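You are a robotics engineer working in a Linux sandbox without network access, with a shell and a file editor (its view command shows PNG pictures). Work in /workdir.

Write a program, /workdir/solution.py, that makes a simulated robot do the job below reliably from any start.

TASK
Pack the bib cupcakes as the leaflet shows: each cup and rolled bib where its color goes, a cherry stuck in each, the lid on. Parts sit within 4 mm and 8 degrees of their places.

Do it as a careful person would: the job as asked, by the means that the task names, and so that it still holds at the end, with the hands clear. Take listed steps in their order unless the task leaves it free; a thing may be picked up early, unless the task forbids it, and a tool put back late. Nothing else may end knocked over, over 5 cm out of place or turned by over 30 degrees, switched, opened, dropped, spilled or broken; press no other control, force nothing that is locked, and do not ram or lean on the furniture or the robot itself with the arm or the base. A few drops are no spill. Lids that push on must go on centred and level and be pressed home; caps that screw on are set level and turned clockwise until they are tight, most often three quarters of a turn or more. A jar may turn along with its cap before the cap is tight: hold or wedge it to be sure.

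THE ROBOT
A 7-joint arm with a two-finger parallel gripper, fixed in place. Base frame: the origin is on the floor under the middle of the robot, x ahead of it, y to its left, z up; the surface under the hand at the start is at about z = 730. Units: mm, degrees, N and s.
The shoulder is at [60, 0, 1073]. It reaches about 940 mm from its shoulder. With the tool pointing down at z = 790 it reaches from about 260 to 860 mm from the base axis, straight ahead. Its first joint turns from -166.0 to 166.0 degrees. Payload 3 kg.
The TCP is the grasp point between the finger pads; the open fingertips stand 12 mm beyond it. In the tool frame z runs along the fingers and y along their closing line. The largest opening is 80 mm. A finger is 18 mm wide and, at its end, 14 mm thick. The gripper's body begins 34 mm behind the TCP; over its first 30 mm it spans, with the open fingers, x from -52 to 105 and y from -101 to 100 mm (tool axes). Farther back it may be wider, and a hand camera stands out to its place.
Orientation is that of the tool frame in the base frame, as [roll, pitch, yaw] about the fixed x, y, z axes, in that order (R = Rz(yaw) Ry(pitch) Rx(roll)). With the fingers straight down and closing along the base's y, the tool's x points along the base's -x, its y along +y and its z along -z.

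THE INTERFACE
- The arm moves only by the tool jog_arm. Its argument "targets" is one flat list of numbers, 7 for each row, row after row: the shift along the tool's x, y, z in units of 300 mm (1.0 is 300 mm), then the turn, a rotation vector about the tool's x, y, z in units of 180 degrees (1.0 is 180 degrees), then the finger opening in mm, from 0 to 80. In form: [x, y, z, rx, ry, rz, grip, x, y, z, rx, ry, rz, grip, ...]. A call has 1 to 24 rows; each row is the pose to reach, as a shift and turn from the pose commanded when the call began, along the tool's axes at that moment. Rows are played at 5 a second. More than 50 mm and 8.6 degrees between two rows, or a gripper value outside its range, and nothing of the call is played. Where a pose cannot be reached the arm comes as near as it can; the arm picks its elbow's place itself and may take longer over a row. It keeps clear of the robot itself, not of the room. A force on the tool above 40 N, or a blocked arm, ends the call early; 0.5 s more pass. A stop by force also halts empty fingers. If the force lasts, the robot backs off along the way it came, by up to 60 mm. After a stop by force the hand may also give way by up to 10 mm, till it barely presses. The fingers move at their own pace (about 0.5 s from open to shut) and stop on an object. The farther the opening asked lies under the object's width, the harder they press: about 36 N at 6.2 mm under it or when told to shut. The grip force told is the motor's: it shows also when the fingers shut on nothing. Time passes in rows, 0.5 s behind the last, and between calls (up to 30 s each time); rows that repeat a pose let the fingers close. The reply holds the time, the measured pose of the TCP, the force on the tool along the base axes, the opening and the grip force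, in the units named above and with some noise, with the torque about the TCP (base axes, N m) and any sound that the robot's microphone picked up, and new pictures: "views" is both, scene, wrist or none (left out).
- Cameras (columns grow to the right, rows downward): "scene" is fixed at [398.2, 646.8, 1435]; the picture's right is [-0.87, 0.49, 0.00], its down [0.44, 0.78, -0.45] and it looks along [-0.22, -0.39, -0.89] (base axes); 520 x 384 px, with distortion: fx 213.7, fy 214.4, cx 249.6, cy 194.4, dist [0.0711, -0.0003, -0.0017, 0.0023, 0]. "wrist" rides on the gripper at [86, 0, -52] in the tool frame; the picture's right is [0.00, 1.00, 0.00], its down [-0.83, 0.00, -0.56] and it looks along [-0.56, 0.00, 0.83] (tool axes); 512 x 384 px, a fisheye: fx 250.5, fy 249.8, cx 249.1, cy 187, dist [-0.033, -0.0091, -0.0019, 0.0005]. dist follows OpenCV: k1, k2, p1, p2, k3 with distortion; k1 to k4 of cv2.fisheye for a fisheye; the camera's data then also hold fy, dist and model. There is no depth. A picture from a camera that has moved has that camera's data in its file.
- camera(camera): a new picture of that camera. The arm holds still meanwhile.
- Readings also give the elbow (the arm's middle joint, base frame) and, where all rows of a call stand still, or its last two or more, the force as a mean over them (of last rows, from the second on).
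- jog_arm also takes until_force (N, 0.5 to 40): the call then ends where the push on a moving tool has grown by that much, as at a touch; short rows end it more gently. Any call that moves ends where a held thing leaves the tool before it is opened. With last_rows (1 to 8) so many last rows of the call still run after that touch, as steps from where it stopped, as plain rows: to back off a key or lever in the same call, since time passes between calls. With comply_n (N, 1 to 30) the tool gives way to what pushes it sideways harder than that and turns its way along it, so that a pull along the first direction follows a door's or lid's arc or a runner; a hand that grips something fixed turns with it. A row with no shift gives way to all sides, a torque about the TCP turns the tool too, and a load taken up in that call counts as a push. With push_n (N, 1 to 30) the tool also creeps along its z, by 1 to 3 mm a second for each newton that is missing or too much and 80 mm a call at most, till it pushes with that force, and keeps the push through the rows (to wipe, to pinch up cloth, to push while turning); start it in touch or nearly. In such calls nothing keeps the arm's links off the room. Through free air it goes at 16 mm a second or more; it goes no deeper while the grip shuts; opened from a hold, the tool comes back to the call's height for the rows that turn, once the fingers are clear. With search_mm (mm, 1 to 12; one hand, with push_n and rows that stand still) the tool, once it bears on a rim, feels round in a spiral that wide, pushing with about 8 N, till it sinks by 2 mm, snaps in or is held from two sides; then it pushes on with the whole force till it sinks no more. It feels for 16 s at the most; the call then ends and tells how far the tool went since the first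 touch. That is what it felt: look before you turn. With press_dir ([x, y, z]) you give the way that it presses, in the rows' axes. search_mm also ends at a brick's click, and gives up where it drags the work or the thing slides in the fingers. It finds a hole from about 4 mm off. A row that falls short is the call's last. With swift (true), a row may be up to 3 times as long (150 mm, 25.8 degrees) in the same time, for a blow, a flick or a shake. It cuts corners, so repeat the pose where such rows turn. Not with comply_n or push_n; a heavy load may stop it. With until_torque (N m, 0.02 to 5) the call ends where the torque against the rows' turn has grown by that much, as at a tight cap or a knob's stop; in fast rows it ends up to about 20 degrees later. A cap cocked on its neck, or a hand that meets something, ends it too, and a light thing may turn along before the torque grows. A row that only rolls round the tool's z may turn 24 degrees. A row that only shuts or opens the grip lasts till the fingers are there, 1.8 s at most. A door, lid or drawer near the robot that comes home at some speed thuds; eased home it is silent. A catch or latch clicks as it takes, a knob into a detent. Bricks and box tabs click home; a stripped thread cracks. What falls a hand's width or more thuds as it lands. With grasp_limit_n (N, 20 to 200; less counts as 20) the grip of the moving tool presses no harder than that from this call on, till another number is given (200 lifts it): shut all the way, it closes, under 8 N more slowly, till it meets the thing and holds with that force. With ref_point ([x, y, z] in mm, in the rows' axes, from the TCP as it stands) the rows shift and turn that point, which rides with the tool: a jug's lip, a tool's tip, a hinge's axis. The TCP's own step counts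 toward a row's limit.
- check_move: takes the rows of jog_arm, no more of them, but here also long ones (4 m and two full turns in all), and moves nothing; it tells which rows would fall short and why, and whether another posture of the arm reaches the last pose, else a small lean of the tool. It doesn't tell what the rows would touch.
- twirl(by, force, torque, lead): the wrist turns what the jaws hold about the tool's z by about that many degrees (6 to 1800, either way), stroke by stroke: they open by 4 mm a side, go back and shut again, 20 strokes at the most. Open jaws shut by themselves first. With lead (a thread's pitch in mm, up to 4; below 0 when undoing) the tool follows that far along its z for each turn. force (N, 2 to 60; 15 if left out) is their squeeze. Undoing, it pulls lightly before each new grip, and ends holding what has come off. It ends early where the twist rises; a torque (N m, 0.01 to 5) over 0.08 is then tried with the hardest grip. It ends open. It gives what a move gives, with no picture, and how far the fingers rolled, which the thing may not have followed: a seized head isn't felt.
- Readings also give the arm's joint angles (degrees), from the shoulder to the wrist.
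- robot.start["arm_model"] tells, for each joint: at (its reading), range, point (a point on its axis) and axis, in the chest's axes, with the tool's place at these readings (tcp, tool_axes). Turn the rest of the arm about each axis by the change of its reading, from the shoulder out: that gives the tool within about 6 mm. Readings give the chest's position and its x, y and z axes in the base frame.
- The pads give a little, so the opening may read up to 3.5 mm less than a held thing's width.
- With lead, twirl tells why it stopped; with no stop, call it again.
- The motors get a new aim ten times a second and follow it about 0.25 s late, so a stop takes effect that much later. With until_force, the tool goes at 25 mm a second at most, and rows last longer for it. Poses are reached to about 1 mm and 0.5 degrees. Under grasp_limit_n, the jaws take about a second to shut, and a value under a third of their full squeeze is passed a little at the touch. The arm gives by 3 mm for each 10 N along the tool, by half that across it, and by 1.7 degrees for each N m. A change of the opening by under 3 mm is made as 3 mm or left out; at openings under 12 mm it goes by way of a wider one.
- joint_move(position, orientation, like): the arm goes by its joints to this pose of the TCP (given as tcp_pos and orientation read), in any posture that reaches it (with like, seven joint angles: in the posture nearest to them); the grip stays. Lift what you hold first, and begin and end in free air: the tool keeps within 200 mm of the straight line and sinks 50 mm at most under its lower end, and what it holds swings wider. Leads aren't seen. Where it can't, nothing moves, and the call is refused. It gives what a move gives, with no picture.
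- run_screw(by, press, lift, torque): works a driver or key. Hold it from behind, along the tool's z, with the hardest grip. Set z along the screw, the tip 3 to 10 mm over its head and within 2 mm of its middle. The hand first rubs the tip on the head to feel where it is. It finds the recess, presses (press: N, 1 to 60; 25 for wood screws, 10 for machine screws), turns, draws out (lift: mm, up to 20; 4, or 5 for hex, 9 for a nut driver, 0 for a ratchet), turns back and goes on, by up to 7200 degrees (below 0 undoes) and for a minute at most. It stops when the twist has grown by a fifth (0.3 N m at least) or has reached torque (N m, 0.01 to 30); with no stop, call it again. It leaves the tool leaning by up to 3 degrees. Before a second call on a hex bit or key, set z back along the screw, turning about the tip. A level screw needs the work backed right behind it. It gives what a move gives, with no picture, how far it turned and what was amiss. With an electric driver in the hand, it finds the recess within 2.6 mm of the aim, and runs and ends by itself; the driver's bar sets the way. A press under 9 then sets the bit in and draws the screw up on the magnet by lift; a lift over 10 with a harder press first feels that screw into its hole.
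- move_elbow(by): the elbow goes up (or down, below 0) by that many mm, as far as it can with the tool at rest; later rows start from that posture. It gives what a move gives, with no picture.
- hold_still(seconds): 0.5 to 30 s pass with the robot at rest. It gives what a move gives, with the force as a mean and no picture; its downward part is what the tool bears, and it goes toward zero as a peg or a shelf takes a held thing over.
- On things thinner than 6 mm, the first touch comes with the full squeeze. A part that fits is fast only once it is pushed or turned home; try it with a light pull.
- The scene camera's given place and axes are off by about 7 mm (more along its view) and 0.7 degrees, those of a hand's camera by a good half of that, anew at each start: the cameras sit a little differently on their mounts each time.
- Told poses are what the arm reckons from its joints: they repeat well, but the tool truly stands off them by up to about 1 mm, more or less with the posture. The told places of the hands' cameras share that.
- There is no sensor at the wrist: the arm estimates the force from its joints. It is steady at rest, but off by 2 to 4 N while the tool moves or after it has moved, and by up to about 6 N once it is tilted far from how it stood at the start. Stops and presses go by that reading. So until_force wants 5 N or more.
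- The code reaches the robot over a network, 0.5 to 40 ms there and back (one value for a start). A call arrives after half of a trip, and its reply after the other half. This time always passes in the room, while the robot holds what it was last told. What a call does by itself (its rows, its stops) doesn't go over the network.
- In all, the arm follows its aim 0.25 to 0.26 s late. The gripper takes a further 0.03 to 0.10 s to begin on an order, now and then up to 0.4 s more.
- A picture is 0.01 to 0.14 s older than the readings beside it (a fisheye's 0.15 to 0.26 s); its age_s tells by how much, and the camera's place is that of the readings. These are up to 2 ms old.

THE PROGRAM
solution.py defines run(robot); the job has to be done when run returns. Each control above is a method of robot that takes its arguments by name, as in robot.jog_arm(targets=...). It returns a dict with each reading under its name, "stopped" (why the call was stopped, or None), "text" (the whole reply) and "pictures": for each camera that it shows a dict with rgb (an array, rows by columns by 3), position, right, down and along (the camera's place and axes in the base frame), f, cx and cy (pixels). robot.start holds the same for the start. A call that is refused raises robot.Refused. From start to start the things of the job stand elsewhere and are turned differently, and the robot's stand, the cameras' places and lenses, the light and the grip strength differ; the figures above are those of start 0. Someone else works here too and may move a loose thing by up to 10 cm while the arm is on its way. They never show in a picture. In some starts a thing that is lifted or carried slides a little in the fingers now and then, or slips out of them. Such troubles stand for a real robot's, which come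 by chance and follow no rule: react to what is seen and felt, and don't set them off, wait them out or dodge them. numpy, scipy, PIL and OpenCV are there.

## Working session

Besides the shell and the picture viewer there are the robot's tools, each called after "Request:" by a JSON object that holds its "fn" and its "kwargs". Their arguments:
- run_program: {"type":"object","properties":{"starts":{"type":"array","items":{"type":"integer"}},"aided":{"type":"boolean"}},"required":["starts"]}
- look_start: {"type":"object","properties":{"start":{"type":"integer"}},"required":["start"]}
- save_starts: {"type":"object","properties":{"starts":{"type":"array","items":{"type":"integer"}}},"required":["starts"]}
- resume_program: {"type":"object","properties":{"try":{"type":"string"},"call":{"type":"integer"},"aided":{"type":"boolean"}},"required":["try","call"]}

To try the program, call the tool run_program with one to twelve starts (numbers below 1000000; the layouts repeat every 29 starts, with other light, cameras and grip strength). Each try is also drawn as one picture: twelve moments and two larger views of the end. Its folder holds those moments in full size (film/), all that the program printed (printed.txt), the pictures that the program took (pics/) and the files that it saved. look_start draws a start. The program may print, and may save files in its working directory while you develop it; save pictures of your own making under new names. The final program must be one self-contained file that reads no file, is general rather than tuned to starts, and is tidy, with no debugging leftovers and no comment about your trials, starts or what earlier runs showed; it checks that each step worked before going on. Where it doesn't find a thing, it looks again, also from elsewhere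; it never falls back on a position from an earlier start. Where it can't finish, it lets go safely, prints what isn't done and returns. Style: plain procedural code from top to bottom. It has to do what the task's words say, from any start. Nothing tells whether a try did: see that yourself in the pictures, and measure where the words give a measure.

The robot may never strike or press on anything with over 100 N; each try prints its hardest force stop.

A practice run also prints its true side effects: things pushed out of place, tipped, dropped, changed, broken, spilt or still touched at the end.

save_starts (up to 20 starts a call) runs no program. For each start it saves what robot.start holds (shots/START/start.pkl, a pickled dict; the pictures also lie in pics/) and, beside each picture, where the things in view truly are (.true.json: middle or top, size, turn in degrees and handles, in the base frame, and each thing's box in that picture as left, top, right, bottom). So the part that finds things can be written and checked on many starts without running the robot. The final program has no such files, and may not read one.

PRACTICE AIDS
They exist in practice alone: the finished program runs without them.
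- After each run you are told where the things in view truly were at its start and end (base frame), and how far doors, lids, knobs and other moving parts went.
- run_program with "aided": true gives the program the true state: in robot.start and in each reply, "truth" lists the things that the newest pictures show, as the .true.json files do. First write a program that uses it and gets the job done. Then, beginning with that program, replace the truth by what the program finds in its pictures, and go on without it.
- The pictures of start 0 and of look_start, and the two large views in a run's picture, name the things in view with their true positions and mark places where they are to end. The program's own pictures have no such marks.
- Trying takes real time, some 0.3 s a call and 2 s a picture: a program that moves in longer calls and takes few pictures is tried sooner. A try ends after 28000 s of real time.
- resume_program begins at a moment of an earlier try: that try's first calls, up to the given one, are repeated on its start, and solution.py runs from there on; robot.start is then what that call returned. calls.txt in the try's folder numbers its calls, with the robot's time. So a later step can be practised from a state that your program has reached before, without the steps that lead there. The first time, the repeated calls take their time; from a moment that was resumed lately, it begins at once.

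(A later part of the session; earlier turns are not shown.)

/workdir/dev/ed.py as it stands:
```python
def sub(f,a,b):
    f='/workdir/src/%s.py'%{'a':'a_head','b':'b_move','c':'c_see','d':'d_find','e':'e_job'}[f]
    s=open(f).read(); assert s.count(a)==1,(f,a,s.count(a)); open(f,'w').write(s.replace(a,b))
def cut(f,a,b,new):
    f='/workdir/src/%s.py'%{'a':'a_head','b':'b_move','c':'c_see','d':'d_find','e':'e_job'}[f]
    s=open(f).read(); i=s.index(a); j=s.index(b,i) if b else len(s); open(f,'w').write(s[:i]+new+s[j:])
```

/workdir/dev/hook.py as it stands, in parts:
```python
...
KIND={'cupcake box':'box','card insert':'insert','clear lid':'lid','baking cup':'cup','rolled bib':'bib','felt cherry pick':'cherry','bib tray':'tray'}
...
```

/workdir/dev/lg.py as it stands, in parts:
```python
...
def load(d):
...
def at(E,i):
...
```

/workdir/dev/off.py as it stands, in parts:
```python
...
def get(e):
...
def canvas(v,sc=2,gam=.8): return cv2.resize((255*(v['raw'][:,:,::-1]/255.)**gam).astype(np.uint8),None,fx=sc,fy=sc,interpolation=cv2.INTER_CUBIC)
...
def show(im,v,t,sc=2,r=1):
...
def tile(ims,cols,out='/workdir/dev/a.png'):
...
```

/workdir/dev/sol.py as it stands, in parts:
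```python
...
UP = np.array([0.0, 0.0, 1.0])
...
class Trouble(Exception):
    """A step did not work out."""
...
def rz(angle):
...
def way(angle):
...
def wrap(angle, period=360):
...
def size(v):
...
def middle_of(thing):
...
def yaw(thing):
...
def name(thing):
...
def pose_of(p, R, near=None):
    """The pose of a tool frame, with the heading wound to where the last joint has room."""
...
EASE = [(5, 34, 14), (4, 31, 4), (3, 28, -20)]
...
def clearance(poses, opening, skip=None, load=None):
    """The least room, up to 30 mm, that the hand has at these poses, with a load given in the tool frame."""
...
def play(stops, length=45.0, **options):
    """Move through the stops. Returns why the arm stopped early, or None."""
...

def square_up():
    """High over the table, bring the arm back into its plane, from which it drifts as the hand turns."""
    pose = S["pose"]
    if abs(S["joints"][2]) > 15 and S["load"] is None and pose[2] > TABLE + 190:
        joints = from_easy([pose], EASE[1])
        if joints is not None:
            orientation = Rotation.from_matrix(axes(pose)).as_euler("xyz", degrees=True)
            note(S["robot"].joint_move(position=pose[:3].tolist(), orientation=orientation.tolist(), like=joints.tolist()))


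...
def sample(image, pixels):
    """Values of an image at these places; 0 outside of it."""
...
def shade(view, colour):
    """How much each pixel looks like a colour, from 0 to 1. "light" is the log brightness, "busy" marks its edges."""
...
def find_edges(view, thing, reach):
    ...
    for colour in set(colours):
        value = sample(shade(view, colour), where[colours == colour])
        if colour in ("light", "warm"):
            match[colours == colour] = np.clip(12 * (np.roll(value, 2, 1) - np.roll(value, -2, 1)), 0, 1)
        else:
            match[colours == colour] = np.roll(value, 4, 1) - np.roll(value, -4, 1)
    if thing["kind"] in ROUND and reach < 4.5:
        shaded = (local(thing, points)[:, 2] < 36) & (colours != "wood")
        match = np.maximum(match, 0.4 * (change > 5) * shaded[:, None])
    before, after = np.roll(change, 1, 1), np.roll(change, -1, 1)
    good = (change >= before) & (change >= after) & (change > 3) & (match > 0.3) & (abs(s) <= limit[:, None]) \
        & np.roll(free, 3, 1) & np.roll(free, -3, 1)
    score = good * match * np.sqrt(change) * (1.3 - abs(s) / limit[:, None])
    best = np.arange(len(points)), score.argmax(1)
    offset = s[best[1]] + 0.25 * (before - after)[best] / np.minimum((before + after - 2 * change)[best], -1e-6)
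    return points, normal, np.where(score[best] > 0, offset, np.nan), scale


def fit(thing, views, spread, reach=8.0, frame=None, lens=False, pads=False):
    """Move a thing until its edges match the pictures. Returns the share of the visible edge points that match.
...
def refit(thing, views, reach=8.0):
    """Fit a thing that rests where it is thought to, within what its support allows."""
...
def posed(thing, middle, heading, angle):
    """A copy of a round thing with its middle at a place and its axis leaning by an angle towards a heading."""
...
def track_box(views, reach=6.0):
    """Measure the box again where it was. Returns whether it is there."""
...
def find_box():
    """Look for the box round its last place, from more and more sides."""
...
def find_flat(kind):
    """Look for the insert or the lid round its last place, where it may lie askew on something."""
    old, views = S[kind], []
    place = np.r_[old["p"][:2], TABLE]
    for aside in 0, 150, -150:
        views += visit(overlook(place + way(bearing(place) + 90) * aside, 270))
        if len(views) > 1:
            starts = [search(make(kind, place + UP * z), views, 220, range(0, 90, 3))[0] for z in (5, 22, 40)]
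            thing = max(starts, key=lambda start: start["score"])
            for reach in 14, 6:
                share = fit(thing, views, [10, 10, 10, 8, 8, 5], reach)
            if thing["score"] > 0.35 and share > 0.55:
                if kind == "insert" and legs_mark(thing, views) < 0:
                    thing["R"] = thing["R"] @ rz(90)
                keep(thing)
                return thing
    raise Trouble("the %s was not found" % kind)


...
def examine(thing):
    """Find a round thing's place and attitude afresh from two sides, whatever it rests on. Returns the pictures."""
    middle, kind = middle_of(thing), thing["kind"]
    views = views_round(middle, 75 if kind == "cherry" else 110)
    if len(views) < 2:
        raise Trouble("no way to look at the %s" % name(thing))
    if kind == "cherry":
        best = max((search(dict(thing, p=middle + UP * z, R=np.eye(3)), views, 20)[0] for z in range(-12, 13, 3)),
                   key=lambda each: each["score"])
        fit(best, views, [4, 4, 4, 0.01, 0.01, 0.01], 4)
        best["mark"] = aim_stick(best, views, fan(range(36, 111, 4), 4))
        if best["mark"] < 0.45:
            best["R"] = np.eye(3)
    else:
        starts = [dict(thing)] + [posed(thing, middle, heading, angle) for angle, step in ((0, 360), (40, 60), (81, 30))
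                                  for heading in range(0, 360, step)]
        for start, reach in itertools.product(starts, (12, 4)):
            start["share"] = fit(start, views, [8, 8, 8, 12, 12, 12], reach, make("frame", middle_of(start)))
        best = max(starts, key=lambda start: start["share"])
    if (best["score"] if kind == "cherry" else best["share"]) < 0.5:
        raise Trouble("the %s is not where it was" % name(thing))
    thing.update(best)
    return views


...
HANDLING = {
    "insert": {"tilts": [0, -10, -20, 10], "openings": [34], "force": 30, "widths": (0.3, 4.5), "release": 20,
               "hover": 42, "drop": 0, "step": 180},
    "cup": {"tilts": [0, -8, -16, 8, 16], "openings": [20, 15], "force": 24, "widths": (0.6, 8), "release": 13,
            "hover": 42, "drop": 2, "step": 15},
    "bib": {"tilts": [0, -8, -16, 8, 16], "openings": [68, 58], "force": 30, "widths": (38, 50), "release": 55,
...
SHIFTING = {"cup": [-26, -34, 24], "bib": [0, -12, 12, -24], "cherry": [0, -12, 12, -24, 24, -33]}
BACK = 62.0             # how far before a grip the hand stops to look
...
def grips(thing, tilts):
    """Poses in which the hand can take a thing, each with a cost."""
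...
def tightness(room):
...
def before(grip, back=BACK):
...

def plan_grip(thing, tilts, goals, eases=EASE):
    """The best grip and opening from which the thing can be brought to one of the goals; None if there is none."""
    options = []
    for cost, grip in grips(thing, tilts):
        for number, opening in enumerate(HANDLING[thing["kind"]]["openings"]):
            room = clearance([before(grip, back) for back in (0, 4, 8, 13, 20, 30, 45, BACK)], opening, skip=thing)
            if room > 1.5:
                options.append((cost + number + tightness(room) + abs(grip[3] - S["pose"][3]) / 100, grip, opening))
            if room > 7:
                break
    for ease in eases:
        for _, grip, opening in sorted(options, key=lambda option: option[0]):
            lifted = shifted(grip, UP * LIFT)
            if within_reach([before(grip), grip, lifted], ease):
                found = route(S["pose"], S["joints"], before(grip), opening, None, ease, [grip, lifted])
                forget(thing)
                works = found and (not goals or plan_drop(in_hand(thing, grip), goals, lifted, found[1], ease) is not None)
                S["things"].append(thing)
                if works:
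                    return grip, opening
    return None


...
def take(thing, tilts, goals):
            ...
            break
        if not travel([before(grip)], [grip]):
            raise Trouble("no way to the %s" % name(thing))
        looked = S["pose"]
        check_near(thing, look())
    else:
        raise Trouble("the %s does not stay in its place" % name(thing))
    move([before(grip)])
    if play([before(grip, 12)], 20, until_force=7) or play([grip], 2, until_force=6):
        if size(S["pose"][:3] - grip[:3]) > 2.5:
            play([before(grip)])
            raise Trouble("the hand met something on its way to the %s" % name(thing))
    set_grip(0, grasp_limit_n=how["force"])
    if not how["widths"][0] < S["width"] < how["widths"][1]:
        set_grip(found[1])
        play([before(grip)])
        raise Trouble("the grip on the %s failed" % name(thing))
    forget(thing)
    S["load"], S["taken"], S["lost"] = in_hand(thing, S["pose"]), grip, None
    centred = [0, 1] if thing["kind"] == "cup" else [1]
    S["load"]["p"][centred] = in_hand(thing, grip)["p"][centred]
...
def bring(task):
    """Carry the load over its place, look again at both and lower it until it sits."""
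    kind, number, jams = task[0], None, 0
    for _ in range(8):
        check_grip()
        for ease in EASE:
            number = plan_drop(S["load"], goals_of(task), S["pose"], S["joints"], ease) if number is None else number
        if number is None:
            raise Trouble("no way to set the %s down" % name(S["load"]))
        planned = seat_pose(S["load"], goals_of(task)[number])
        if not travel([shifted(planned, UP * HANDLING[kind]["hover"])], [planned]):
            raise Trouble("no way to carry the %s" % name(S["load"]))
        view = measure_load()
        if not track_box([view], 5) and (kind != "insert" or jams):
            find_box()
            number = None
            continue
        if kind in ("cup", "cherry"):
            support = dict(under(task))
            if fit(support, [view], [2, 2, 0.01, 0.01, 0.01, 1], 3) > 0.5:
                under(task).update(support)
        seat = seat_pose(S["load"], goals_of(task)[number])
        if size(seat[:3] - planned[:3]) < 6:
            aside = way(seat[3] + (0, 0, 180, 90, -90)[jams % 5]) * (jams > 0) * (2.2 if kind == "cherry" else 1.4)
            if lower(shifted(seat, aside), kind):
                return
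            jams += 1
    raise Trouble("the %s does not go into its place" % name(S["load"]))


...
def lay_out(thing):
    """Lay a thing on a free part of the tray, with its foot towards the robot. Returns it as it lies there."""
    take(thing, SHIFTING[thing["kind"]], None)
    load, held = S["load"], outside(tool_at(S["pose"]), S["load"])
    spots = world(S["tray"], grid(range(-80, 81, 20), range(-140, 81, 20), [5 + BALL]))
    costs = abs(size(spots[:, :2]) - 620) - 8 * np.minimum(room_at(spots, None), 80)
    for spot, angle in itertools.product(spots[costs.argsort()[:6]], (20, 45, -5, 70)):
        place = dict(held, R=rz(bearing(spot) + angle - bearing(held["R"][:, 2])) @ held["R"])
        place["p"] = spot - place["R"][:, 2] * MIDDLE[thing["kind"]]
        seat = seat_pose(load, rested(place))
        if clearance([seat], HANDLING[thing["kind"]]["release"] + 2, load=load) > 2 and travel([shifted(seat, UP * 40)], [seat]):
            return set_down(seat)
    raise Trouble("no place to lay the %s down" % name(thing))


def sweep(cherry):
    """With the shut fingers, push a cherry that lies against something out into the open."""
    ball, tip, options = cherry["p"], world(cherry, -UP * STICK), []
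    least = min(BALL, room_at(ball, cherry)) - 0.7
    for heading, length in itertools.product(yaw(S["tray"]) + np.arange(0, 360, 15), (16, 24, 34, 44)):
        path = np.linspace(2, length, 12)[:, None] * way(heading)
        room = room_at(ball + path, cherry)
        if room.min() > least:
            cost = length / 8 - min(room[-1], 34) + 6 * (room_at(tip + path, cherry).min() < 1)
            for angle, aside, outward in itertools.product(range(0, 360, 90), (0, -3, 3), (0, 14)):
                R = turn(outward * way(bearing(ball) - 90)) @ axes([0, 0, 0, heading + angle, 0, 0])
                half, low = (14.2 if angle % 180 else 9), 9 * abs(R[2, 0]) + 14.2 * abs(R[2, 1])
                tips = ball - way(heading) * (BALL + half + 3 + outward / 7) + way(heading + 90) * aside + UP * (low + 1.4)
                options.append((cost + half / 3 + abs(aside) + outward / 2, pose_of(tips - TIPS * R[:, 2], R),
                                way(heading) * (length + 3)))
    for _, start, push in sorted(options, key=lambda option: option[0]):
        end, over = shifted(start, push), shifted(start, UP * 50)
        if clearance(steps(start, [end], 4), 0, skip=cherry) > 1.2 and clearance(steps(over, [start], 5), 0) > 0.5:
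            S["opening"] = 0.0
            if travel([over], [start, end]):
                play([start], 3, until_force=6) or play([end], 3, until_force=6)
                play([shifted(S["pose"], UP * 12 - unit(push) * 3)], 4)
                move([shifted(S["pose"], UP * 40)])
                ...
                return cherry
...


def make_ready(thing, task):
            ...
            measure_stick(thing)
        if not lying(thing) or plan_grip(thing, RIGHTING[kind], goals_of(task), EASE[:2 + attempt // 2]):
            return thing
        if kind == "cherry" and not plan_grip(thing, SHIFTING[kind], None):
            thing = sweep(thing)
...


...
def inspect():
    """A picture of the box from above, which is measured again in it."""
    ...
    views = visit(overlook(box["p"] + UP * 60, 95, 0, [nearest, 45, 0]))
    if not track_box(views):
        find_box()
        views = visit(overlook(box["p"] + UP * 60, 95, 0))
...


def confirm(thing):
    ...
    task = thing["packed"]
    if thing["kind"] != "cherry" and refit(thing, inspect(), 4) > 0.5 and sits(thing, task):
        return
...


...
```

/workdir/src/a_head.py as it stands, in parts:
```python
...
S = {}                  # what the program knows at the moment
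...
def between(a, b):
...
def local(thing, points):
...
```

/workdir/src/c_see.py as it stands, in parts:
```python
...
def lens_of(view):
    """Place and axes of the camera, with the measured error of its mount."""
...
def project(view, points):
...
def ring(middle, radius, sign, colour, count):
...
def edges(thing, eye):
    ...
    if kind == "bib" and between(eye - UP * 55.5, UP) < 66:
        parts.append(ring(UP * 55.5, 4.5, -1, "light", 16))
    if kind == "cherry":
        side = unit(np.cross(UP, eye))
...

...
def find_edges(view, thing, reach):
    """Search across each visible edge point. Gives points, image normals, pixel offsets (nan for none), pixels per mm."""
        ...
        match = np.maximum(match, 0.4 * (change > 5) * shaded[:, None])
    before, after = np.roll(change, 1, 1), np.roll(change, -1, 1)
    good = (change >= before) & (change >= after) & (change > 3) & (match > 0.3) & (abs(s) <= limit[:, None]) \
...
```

View /workdir/dev/a.png

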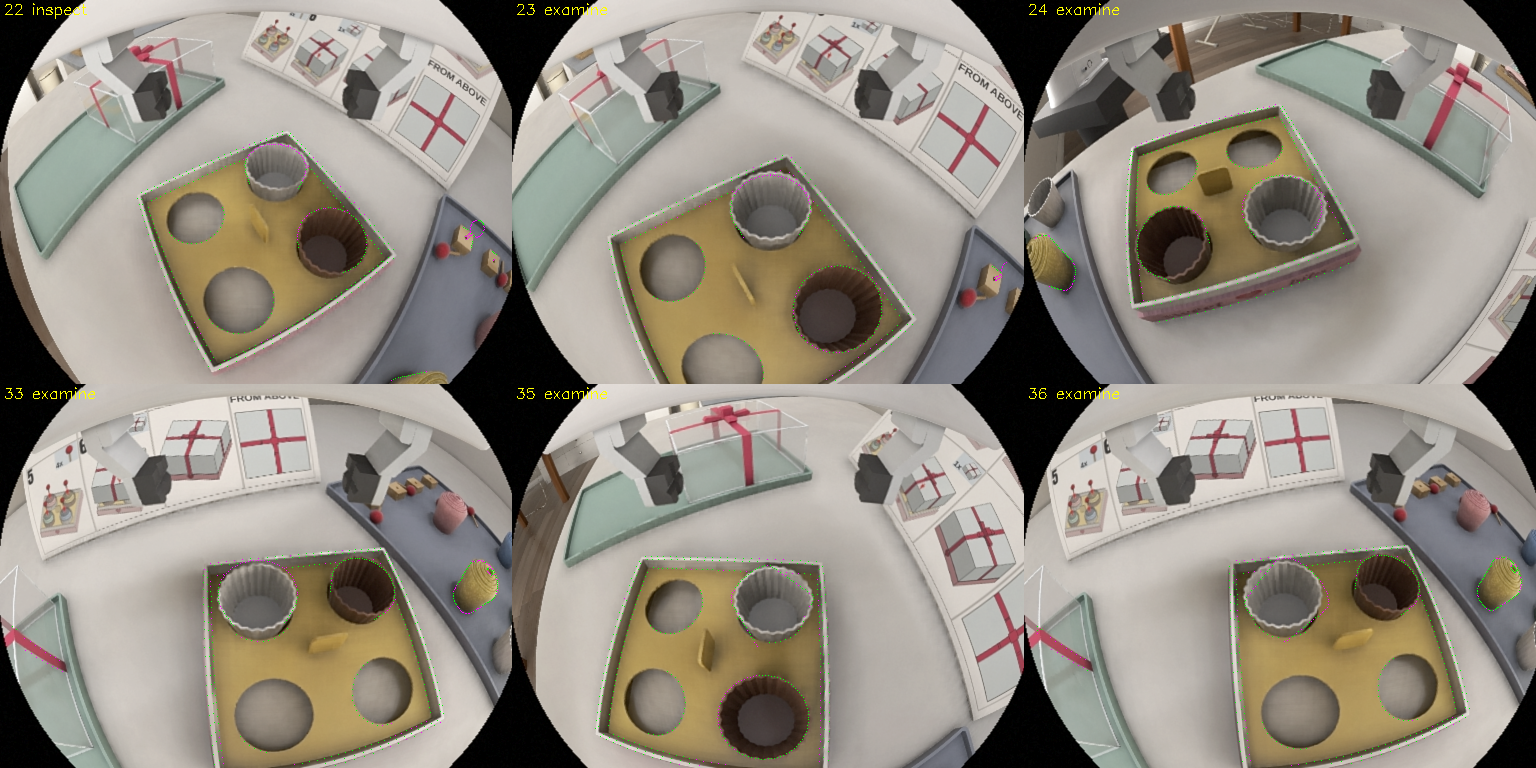

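```bash
cd /workdir/dev; python - <<'E'
from lg import *
L=pickle.load(open('/workdir/runs/025_start137/log.pkl','rb'))
for n in list(range(714,720))+list(range(735,739))+list(range(754,758)): e=L[n]; print(n,e['call'],e.get('tcp_pos'),e.get('gripper_width'),e.get('grasp_force'),e.get('wrist_force'),e['kw'],e.get('stopped'))
E=load('025_start137'); ims=[]
for i in (216,218,223,len(E)-1):
    v=at(E,i); im=canvas(v,3)
    for t in S['things']:
        if t['kind'] in('cherry','tray') and not t.get('packed'): show(im,v,t,3,1); c=t if t['kind']=='cherry' else None
    c=[t for t in S['things'] if t['kind']=='cherry' and not t.get('packed')][0]; u=(project(v,c['p'])*3).astype(int); print(local(S['tray'],c['p']),[x for x in v['truth'] if 'cherry' in x['name']][:1])
    ims.append(im[u[1]-170:u[1]+170,u[0]-170:u[0]+170][::-1,::-1].copy())
tile(ims,4)
E
```

```text
714 jog_arm [669.2, 295.6, 811.1] 34.1 0.2 [0.0, 1.5, 0.3] {} None
715 jog_arm [670.3, 294.6, 760.9] 34.1 0.2 [-0.2, 1.1, 0.3] {'until_force': 7} None
716 jog_arm [669.0, 295.4, 748.8] 34.1 0.1 [0.1, 1.2, 0.9] {'until_force': 6} None
717 jog_arm [669.4, 295.0, 749.1] 20.4 23.8 [-0.3, 0.6, 0.0] {'grasp_limit_n': 30} None
718 jog_arm [669.0, 295.9, 748.7] 34.4 0.0 [0.3, 0.3, 0.5] {} None
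719 jog_arm [669.4, 293.8, 811.2] 34.4 0.1 [-1.1, 1.5, -0.1] {} None
735 jog_arm [664.1, 293.4, 749.1] 34.4 0.0 [-1.2, 2.0, 1.9] {'until_force': 6} None
736 jog_arm [664.2, 292.9, 749.0] 21.5 24.8 [-1.3, 1.4, 1.2] {'grasp_limit_n': 30} None
737 jog_arm [664.2, 292.9, 749.0] 33.5 0.2 [-1.2, 2.3, 1.6] {} None
738 jog_arm [664.3, 294.0, 811.4] 33.5 0.0 [-0.3, 2.0, 0.1] {} None
754 jog_arm [661.2, 294.0, 760.6] 33.5 0.0 [-0.1, 1.9, 1.0] {'until_force': 7} None
755 jog_arm [661.5, 293.7, 748.7] 33.5 0.0 [0.5, 1.2, 1.0] {'until_force': 6} None
756 jog_arm [661.7, 293.5, 748.8] 21.5 27.7 [0.3, 1.5, -0.4] {'grasp_limit_n': 30} None
757 jog_arm [661.7, 293.5, 748.8] 33.5 0.0 [0.6, 1.1, -0.7] {} None
[114.7  42.4  13.8] [{'name': 'felt cherry pick', 'centre': [654.0, 289.0, 741.0], 'size': [18.0, 17.0, 43.0], 'yaw': 107.0, 'tilt': 78, 'foot_top_z': [728.0, 754.0]}]
[115.6  43.3  13.8] [{'name': 'felt cherry pick', 'centre': [654.0, 289.0, 741.0], 'size': [18.0, 17.0, 43.0], 'yaw': 107.0, 'tilt': 78, 'foot_top_z': [728.0, 754.0]}]
[118.7  41.5  13.8] [{'name': 'felt cherry pick', 'centre': [651.0, 290.0, 741.0], 'size': [18.0, 17.0, 43.0], 'yaw': 103.0, 'tilt': 78, 'foot_top_z': [728.0, 754.0]}]
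[118.1  38.2  13.8] [{'name': 'felt cherry pick', 'centre': [394.0, 592.0, 791.0], 'size': [18.0, 17.0, 43.0], 'yaw': -106.0, 'tilt': 3, 'foot_top_z': [768.0, 813.0]}]
```

View /workdir/dev/a.png

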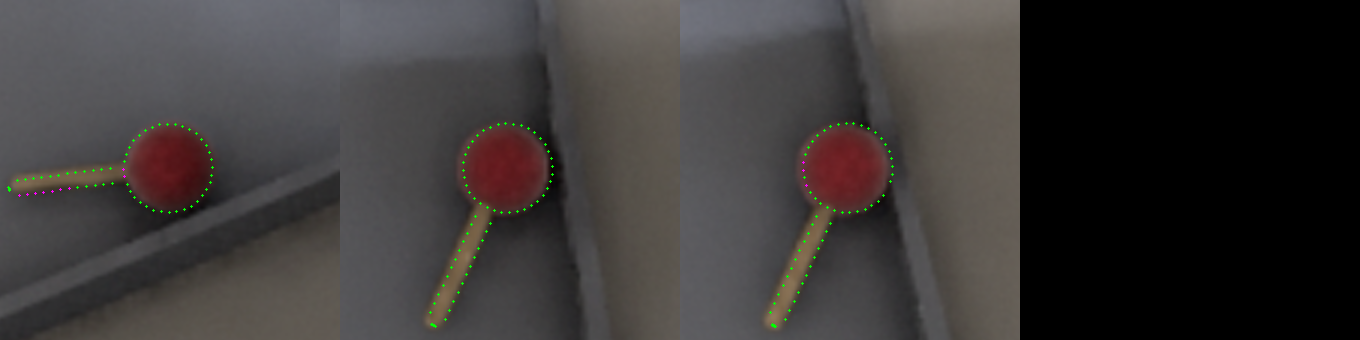

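```bash
cd /workdir/dev; python - <<'E'
from lg import *
L=pickle.load(open('/workdir/runs/025_start118/log.pkl','rb')); E=load('025_start118')
for n in 278,300:
    S.update(L[n]['S']); T=[t for t in map(from_truth,L[n-2]['truth']) if t]
    tr=[t for t in T if t['kind']=='tray'][0]; print(n,'tray err',S['tray']['p']-tr['p'],wrap(yaw(S['tray'])-yaw(tr),90))
    tr['R']=tr['R']@rz(round(wrap(yaw(S['tray'])-yaw(tr))/90)*90)
    P=pose_of(np.array(L[n]['tcp_pos']),Rotation.from_euler('xyz',L[n]['orientation'],degrees=True).as_matrix())
    for t in [tr]+[t for t in T if t['kind']=='cherry']:
        S['things']=[t]; print('  ',t['kind'],round(clearance([P],34),1),end='')
    print(P,L[n]['text'],L[n-1]['wrist_force'])
E
python - <<'E'
from ed import *
cut('e','def plan_grip(','    for ease in eases:','''def plan_grip(thing, tilts, goals, eases=EASE, least=1.0):
    """The best grip and opening from which the thing can be brought to one of the goals; None if there is none."""
    how, options = HANDLING[thing["kind"]], []
    for cost, grip in grips(thing, tilts):
        shut = clearance([grip], np.mean(how["widths"]), skip=thing)
        for number, opening in enumerate(how["openings"]) if shut > least else []:
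            room = clearance([before(grip, back) for back in (0, 4, 8, 13, 20, 30, 45, BACK)], opening, skip=thing)
            if room > least:
                options.append((cost + number + tightness(min(room, shut)) + 4 * (room < 2.5)
                                + abs(grip[3] - S["pose"][3]) / 100, grip, opening))
            if room > 7:
                break
''')
sub('e','EASE[:2 + attempt // 2]):','EASE[:2 + attempt // 2], 3.0):')
sub('e','not plan_grip(thing, SHIFTING[kind], None):','not plan_grip(thing, SHIFTING[kind], None, EASE, 3.0):')
sub('e','''clearance([seat], HANDLING[thing["kind"]]["release"] + 2, load=load) > 2''','''clearance([seat], HANDLING[thing["kind"]]["release"]) > 2''')
sub('e','''    if play([before(grip, 12)], 20, until_force=7) or play([grip], 2, until_force=6):
        if size(S["pose"][:3] - grip[:3]) > 2.5:
            play([before(grip)])
            raise Trouble("the hand met something on its way to the %s" % name(thing))
''','''    if not feel_to(grip, 6 if thing["kind"] == "lid" else 2.5):
        play([before(grip)])
        raise Trouble("the hand met something on its way to the %s" % name(thing))
''')
sub('b','''def square_up():''','''def feel_to(goal, short=2.5):
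    """Move slowly to a pose until something is in the way. Returns whether the hand came within a distance of it.

    The felt force wavers, so a stop counts only if a second go gets no farther.
    """
    left, last = size(goal[:3] - S["pose"][:3]), np.inf
    while left > short and last - left > 2.5:
        play([goal], max(2, left / 21), until_force=6)
        left, last = size(goal[:3] - S["pose"][:3]), left
    return left <= short


def square_up():''')
sub('e','''                play([start], 3, until_force=6) or play([end], 3, until_force=6)
''','''                if feel_to(start, 1.5):
                    feel_to(end)
''')
sub('e','''way(seat[3] + (0, 0, 180, 90, -90)[jams % 5]) * (jams > 0) *''','''way(seat[3] + (0, 0, 0, 180, 90, -90)[jams % 6]) * (jams > 1) *''')
sub('e','''    if not track_box(views):
        find_box()''','''    if not track_box(views) and not S["lid"].get("packed"):
        find_box()''')
sub('e','refit(thing, inspect(), 4) > 0.5 and','refit(thing, inspect(), 4) > 0.35 and')
sub('d','''            thing = max(starts, key=lambda start: start["score"])
            for reach in 14, 6:
                share = fit(thing, views, [10, 10, 10, 8, 8, 5], reach)
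            if thing["score"] > 0.35 and share > 0.55:
''','''            thing, level = dict(max(starts, key=lambda start: start["score"])), starts[0]
            for reach in 14, 6:
                thing["share"] = fit(thing, views, [10, 10, 10, 8, 8, 5], reach)
            if refit(level, views) > thing["share"] - 0.1:
                thing = level
            if thing["score"] > 0.35 and thing["share"] > 0.55:
''')
sub('d','''        starts = [dict(thing)] + [posed(thing, middle, heading, angle) for angle, step in ((0, 360), (40, 60), (81, 30))
                                  for heading in range(0, 360, step)]
''','''        same = dict(thing)
        starts = [posed(thing, middle, heading, angle) for angle, step in ((0, 360), (40, 60), (81, 30))
                  for heading in range(0, 360, step)]
''')
sub('d','''        best = max(starts, key=lambda start: start["share"])
''','''        best = max(starts, key=lambda start: start["share"])
        if refit(same, views) > best["share"] - 0.12:
            best = same
''')
sub('c','''        match = np.maximum(match, 0.4 * (change > 5) * shaded[:, None])''','''        match = np.maximum(match, 0.4 * (change > 5) * shaded[:, None])
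    if thing["colour"] == "white" and reach < 4.5:
        light = sample(shade(view, "light"), where)
        match = np.maximum(match, np.clip(6 * (np.roll(light, 2, 1) - np.roll(light, -2, 1)), 0, 0.5))''')
E
cat > q16.py <<'E'
# confirm / check_near regression for cups and bibs
from lg import *
import sol
res={}
for run in sys.argv[1:]:
    E=load(run)
    for i,e in enumerate(E):
        if e['tag'].endswith('confirm/inspect') or e['tag'].endswith('take'):
            v=at(E,i); tr=[x for x in v['truth']]
            if e['tag'].endswith('take'): t=min([t for t in S['things']],key=lambda t:size(middle_of(t)-S['pose'][:3]+UP*80))
            else: t=S['things'][-1]; track_box([v])
            if t['kind'] not in('cup','bib'): continue
            q=refit(t,[v],4 if 'conf' in e['tag'] else 8)
            x=min([x for x in tr if KIND.get(x['name'])==t['kind']],key=lambda x:size(x['centre']-middle_of(t)))
            res.setdefault((e['tag'].split('/')[-1],name(t)),[]).append('%.2f/%.1f'%(q,size((middle_of(t)-x['centre'])[:2])))
for k in sorted(res): print(k,*res[k])
E
python q16.py 025_start118 025_start121 025_start137 024_start60 024_start70 022_start64
```

```text
278 tray err [-0.2  1.1  0. ] 0.12934594018099688
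   tray 1.0   cherry 28.8   cherry 13.2   cherry 28.8   cherry 7.3[722.7 390.6 764.1 119.4 -33.   -0.1] [] [-0.5, 2.9, -1.9]
300 tray err [0.2 0.9 0. ] 0.115671352328377
   tray 1.1   cherry 20.3   cherry 7.2   cherry 20.3   cherry 5.0[726.1 385.7 755.9 119.6 -33.1  -0.5] [] [-0.5, 1.8, -0.1]
('inspect', 'blue bib') 0.64/0.7 0.97/1.0 0.87/0.6 0.89/1.6 0.87/1.6 0.84/1.2
('inspect', 'brown cup') 0.86/1.7 0.81/0.2 0.92/1.2 0.86/0.4 0.95/0.9 0.86/1.2 0.91/1.5 0.91/1.6 0.88/0.6 0.86/1.8 0.86/2.1 0.80/0.6
('inspect', 'green bib') 0.84/1.1 0.91/1.4 0.85/0.7 0.89/2.0 0.82/1.8 0.86/1.2
('inspect', 'pink bib') 0.76/0.4 0.98/1.0 0.86/0.4 0.80/1.3 0.82/0.8 0.78/1.0
('inspect', 'white cup') 0.68/2.8 0.83/1.3 0.88/2.0 0.72/0.6 0.79/1.8 0.83/1.9 0.67/1.5 0.84/2.4 0.86/1.9 0.76/1.1 0.75/3.4 0.79/2.9 0.54/1.9
('inspect', 'yellow bib') 0.68/3.0 0.51/1.1 0.47/1.0 0.55/0.8 0.66/0.3 0.82/0.5
('take', 'blue bib') 0.87/0.8 0.92/1.6 0.88/1.6 0.90/1.0 0.79/0.8 0.96/1.2
('take', 'brown cup') 0.79/1.0 0.90/0.5 0.96/0.4 0.96/0.9 0.89/1.1 0.92/0.3 0.89/1.0 0.80/0.6 0.97/1.4 0.84/0.5 0.73/0.3 0.87/1.6 0.97/0.8
('take', 'green bib') 0.87/1.8 0.92/1.4 0.92/1.5 0.89/1.2 0.93/1.1 0.88/0.9
('take', 'pink bib') 0.85/1.1 0.87/1.3 0.80/1.6 0.85/1.4 0.93/0.1 0.92/1.2
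('take', 'white cup') 0.71/0.9 0.76/0.7 0.79/0.5 0.77/1.8 0.72/0.1 0.74/3.5 1.00/2.5 0.71/0.6 0.68/0.9 0.74/1.1 0.86/0.6 0.84/2.0 0.80/0.5 0.81/0.4
('take', 'yellow bib') 0.82/1.6 0.88/1.6 0.93/1.4 0.88/0.7 0.82/0.5 0.90/1.2
```

```bash
cd /workdir/dev; python - <<'E'
from ed import *
sub('c','''    if thing["colour"] == "white" and reach < 4.5:
''','''    if thing["colour"] == "white" and reach < 2:
''')
E
python q16.py 025_start118 025_start121 025_start137 024_start60 024_start70 022_start64 | grep white; sed -i 's/"white" and reach < 2:/"white" and reach < 0:/' ../src/c_see.py;  python q16.py 025_start118 025_start121 025_start137 024_start60 024_start70 022_start64 | grep white
cat > q17.py <<'E'
from lg import *
ims=[]
for run in sys.argv[1:]:
    E=load(run)
    for i,e in enumerate(E):
        if e['tag'].endswith('confirm/inspect'):
            v=at(E,i); t=S['things'][-1]; track_box([v])
            if name(t) not in('white cup','yellow bib') or len(ims)>11: continue
            q=refit(t,[v],4); im=canvas(v,3); show(im,v,t,3,1); u=(project(v,middle_of(t))*3).astype(int)
            ims.append(cv2.copyMakeBorder(im,160,160,160,160,0)[u[1]:u[1]+320,u[0]:u[0]+320][::-1,::-1].copy())
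tile(ims,4)
E
python q17.py 025_start118 025_start121 024_start60 024_start70
```

```text
('inspect', 'white cup') 0.72/2.8 0.85/1.3 0.91/2.0 0.72/0.6 0.34/0.6 0.79/1.6 0.67/1.5 0.84/2.3 0.87/2.0 0.76/1.1 0.75/3.4 0.74/3.1 0.54/1.9
('take', 'white cup') 0.68/0.9 0.67/0.8 0.78/0.5 0.71/1.1 0.79/0.3 0.34/0.9 1.00/2.5 0.71/0.6 0.63/0.9 0.74/1.1 0.86/0.6 0.80/1.9 0.80/0.5 0.81/0.4
('inspect', 'white cup') 0.54/2.9 0.69/1.3 0.58/2.2 0.70/0.6 0.33/1.9 0.31/1.6 0.67/1.5 0.63/2.1 0.75/2.2 0.76/1.1 0.53/3.2 0.35/3.4 0.54/1.9
('take', 'white cup') 0.67/0.9 0.67/0.8 0.82/0.5 0.63/1.0 0.77/0.4 0.34/0.9 0.57/2.3 0.71/0.6 0.66/0.9 0.71/0.9 0.86/0.6 0.77/1.9 0.80/0.4 0.78/0.4
```

View /workdir/dev/a.png

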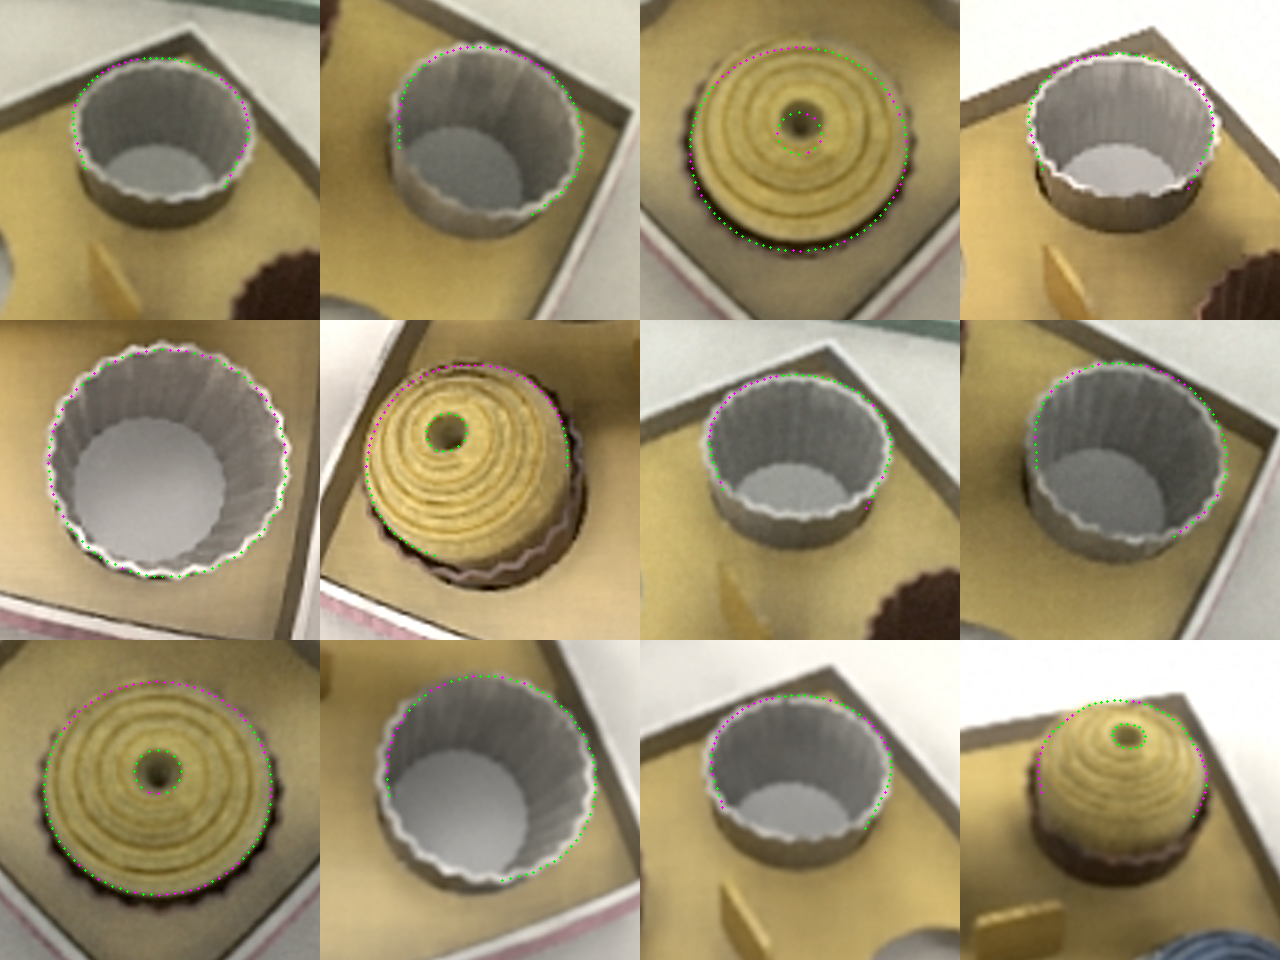

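```bash
cd /workdir/dev; python - <<'E'
from ed import *
cut('c','''    if thing["colour"] == "white" and reach < 0:''','''    before, after = np.roll''','')
sub('c','''ring(UP * 55.5, 4.5, -1, "light", 16))
''','''ring(UP * 55.5, 4.5, -1, "light", 48))
    if thing["colour"] == "white" and between(eye - UP * 38, UP) < 60:
        parts += [ring(UP * 38, 25.3, -1, "light", 60), ring(UP * 38, 27.2, 1, "light", 40)]
''')
E
python q16.py 025_start118 025_start121 025_start137 024_start60 024_start70 022_start64 | grep "white\|bib"; python q17.py 025_start118 025_start121 024_start60 024_start70
```

```text
('inspect', 'blue bib') 0.76/0.8 0.97/1.0 0.91/0.6 0.93/1.5 0.92/1.4 0.90/1.2
('inspect', 'green bib') 0.91/1.0 0.94/1.4 0.88/0.7 0.93/2.0 0.90/1.6 0.93/1.1
('inspect', 'pink bib') 0.85/0.5 0.98/1.0 0.89/0.4 0.87/1.4 0.90/0.9 0.83/0.8
('inspect', 'white cup') 0.60/0.6 0.67/0.6 0.72/1.1 0.83/0.7 0.68/0.2 0.67/0.4 0.79/0.6 0.64/0.7 0.70/0.7 0.67/0.6 0.56/0.8 0.61/1.4 0.68/1.0
('inspect', 'yellow bib') 0.67/3.0 0.65/1.1 0.61/1.0 0.63/0.8 0.79/0.3 0.83/0.8
('take', 'blue bib') 0.88/1.0 0.92/1.7 0.88/1.7 0.91/1.2 0.86/0.8 0.97/1.3
('take', 'green bib') 0.88/1.8 0.93/1.6 0.91/1.8 0.92/1.3 0.94/1.3 0.92/1.0
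('take', 'pink bib') 0.86/1.2 0.88/1.4 0.86/1.7 0.88/1.6 0.94/0.4 0.91/1.1
('take', 'white cup') 0.61/0.5 0.76/0.8 0.73/0.4 0.73/1.3 0.81/0.4 0.56/1.0 0.72/2.3 0.83/0.5 0.64/1.1 0.75/0.9 0.72/0.2 0.78/1.5 0.83/0.7 0.89/0.3
('take', 'yellow bib') 0.83/1.9 0.92/1.8 0.90/1.6 0.93/1.0 0.86/0.4 0.93/1.3
```

View /workdir/dev/a.png

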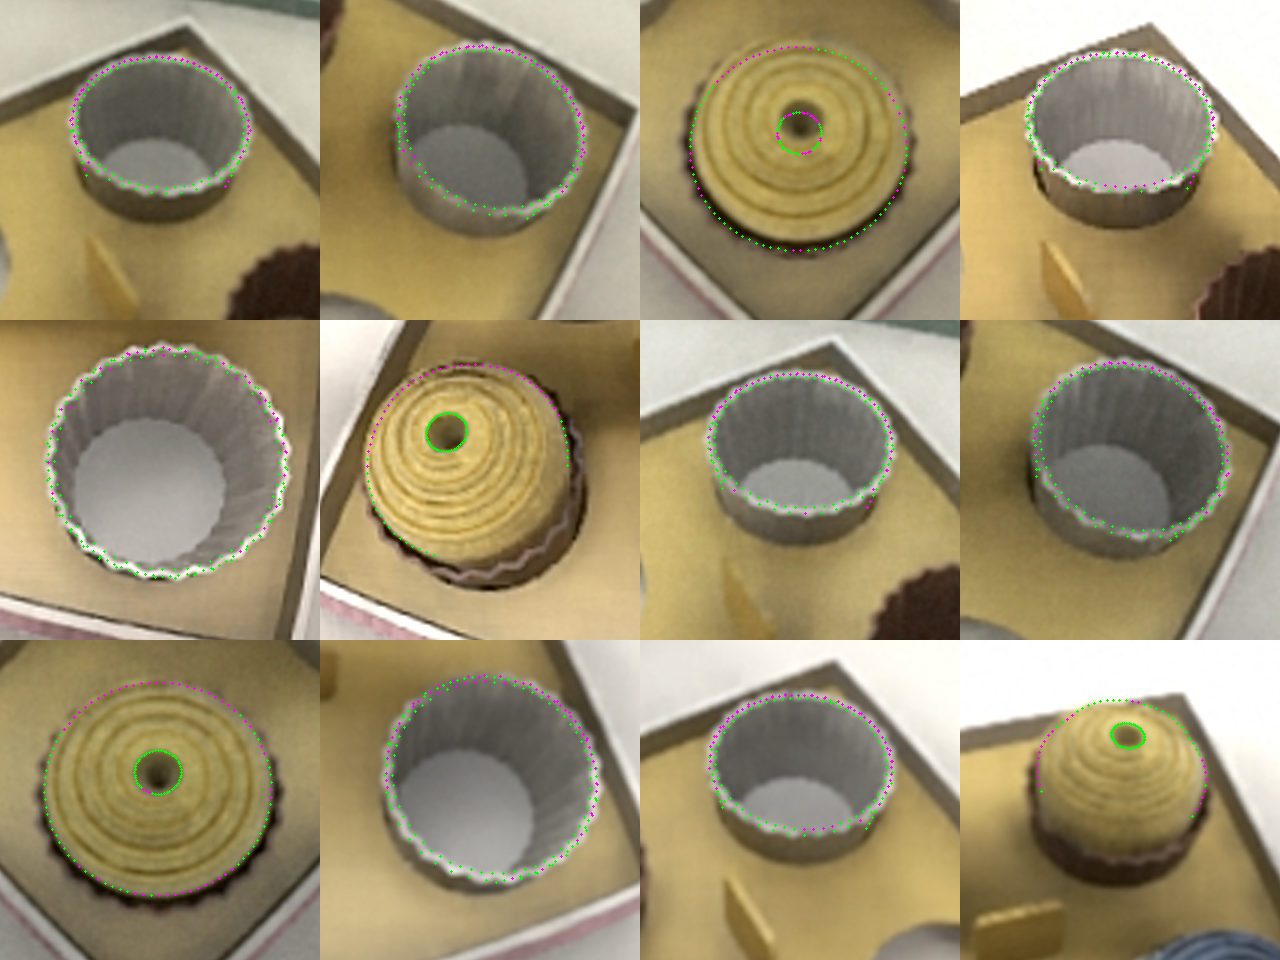

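```bash
cd /workdir/dev; python - <<'E'
from lg import *
E=load('025_start118'); v=at(E,48); t=S['things'][-1]; track_box([v]); x=min([x for x in v['truth'] if 'bib' in x['name']],key=lambda x:size(x['centre']-t['p'])); print(t['p'],x['centre'],x['tilt'],local(t,lens_of(v)[0]))
P,n,o,s=find_edges(v,t,4); print(np.c_[local(t,P),o/s][:90:6].round(1).tolist(), (o/s)[90::4].round(1))
im=canvas(v,4); show(im,v,t,4,1); u=(project(v,middle_of(t))*4).astype(int)
y=cv2.resize((255*shade(v,'yellow')).astype(np.uint8),None,fx=4,fy=4); y=cv2.cvtColor(y,cv2.COLOR_GRAY2BGR)
cv2.imwrite('a.png',np.hstack([a[u[1]-200:u[1]+200,u[0]-200:u[0]+200][::-1,::-1] for a in (im,y)]))
E
```

```text
[330.1 512.8 737. ] [332.0, 513.0, 765.0] 0 [-36.1   2.8 207.4]
[[23.9, -3.1, 41.5, nan], [20.4, -12.7, 41.5, -0.6], [13.3, -20.0, 41.5, -1.5], [3.8, -23.8, 41.5, -0.0], [-6.3, -23.2, 41.5, -0.3], [-15.2, -18.7, 41.5, -1.0], [-21.4, -11.1, 41.5, 1.5], [-24.0, -1.8, 41.5, 0.7], [-22.8, 7.8, 41.5, 1.6], [-17.9, 16.1, 41.5, 1.7], [-9.9, 21.9, 41.5, 1.5], [-0.1, 24.1, 41.5, -0.1], [9.8, 22.0, 41.5, 0.4], [18.0, 15.9, 41.5, nan], [23.0, 7.0, 41.5, nan]] [-1.6 -1.2 -0.1  0.5  2.2  2.2  2.4  2.1  1.  -0.  -0.9 -1.5]
```

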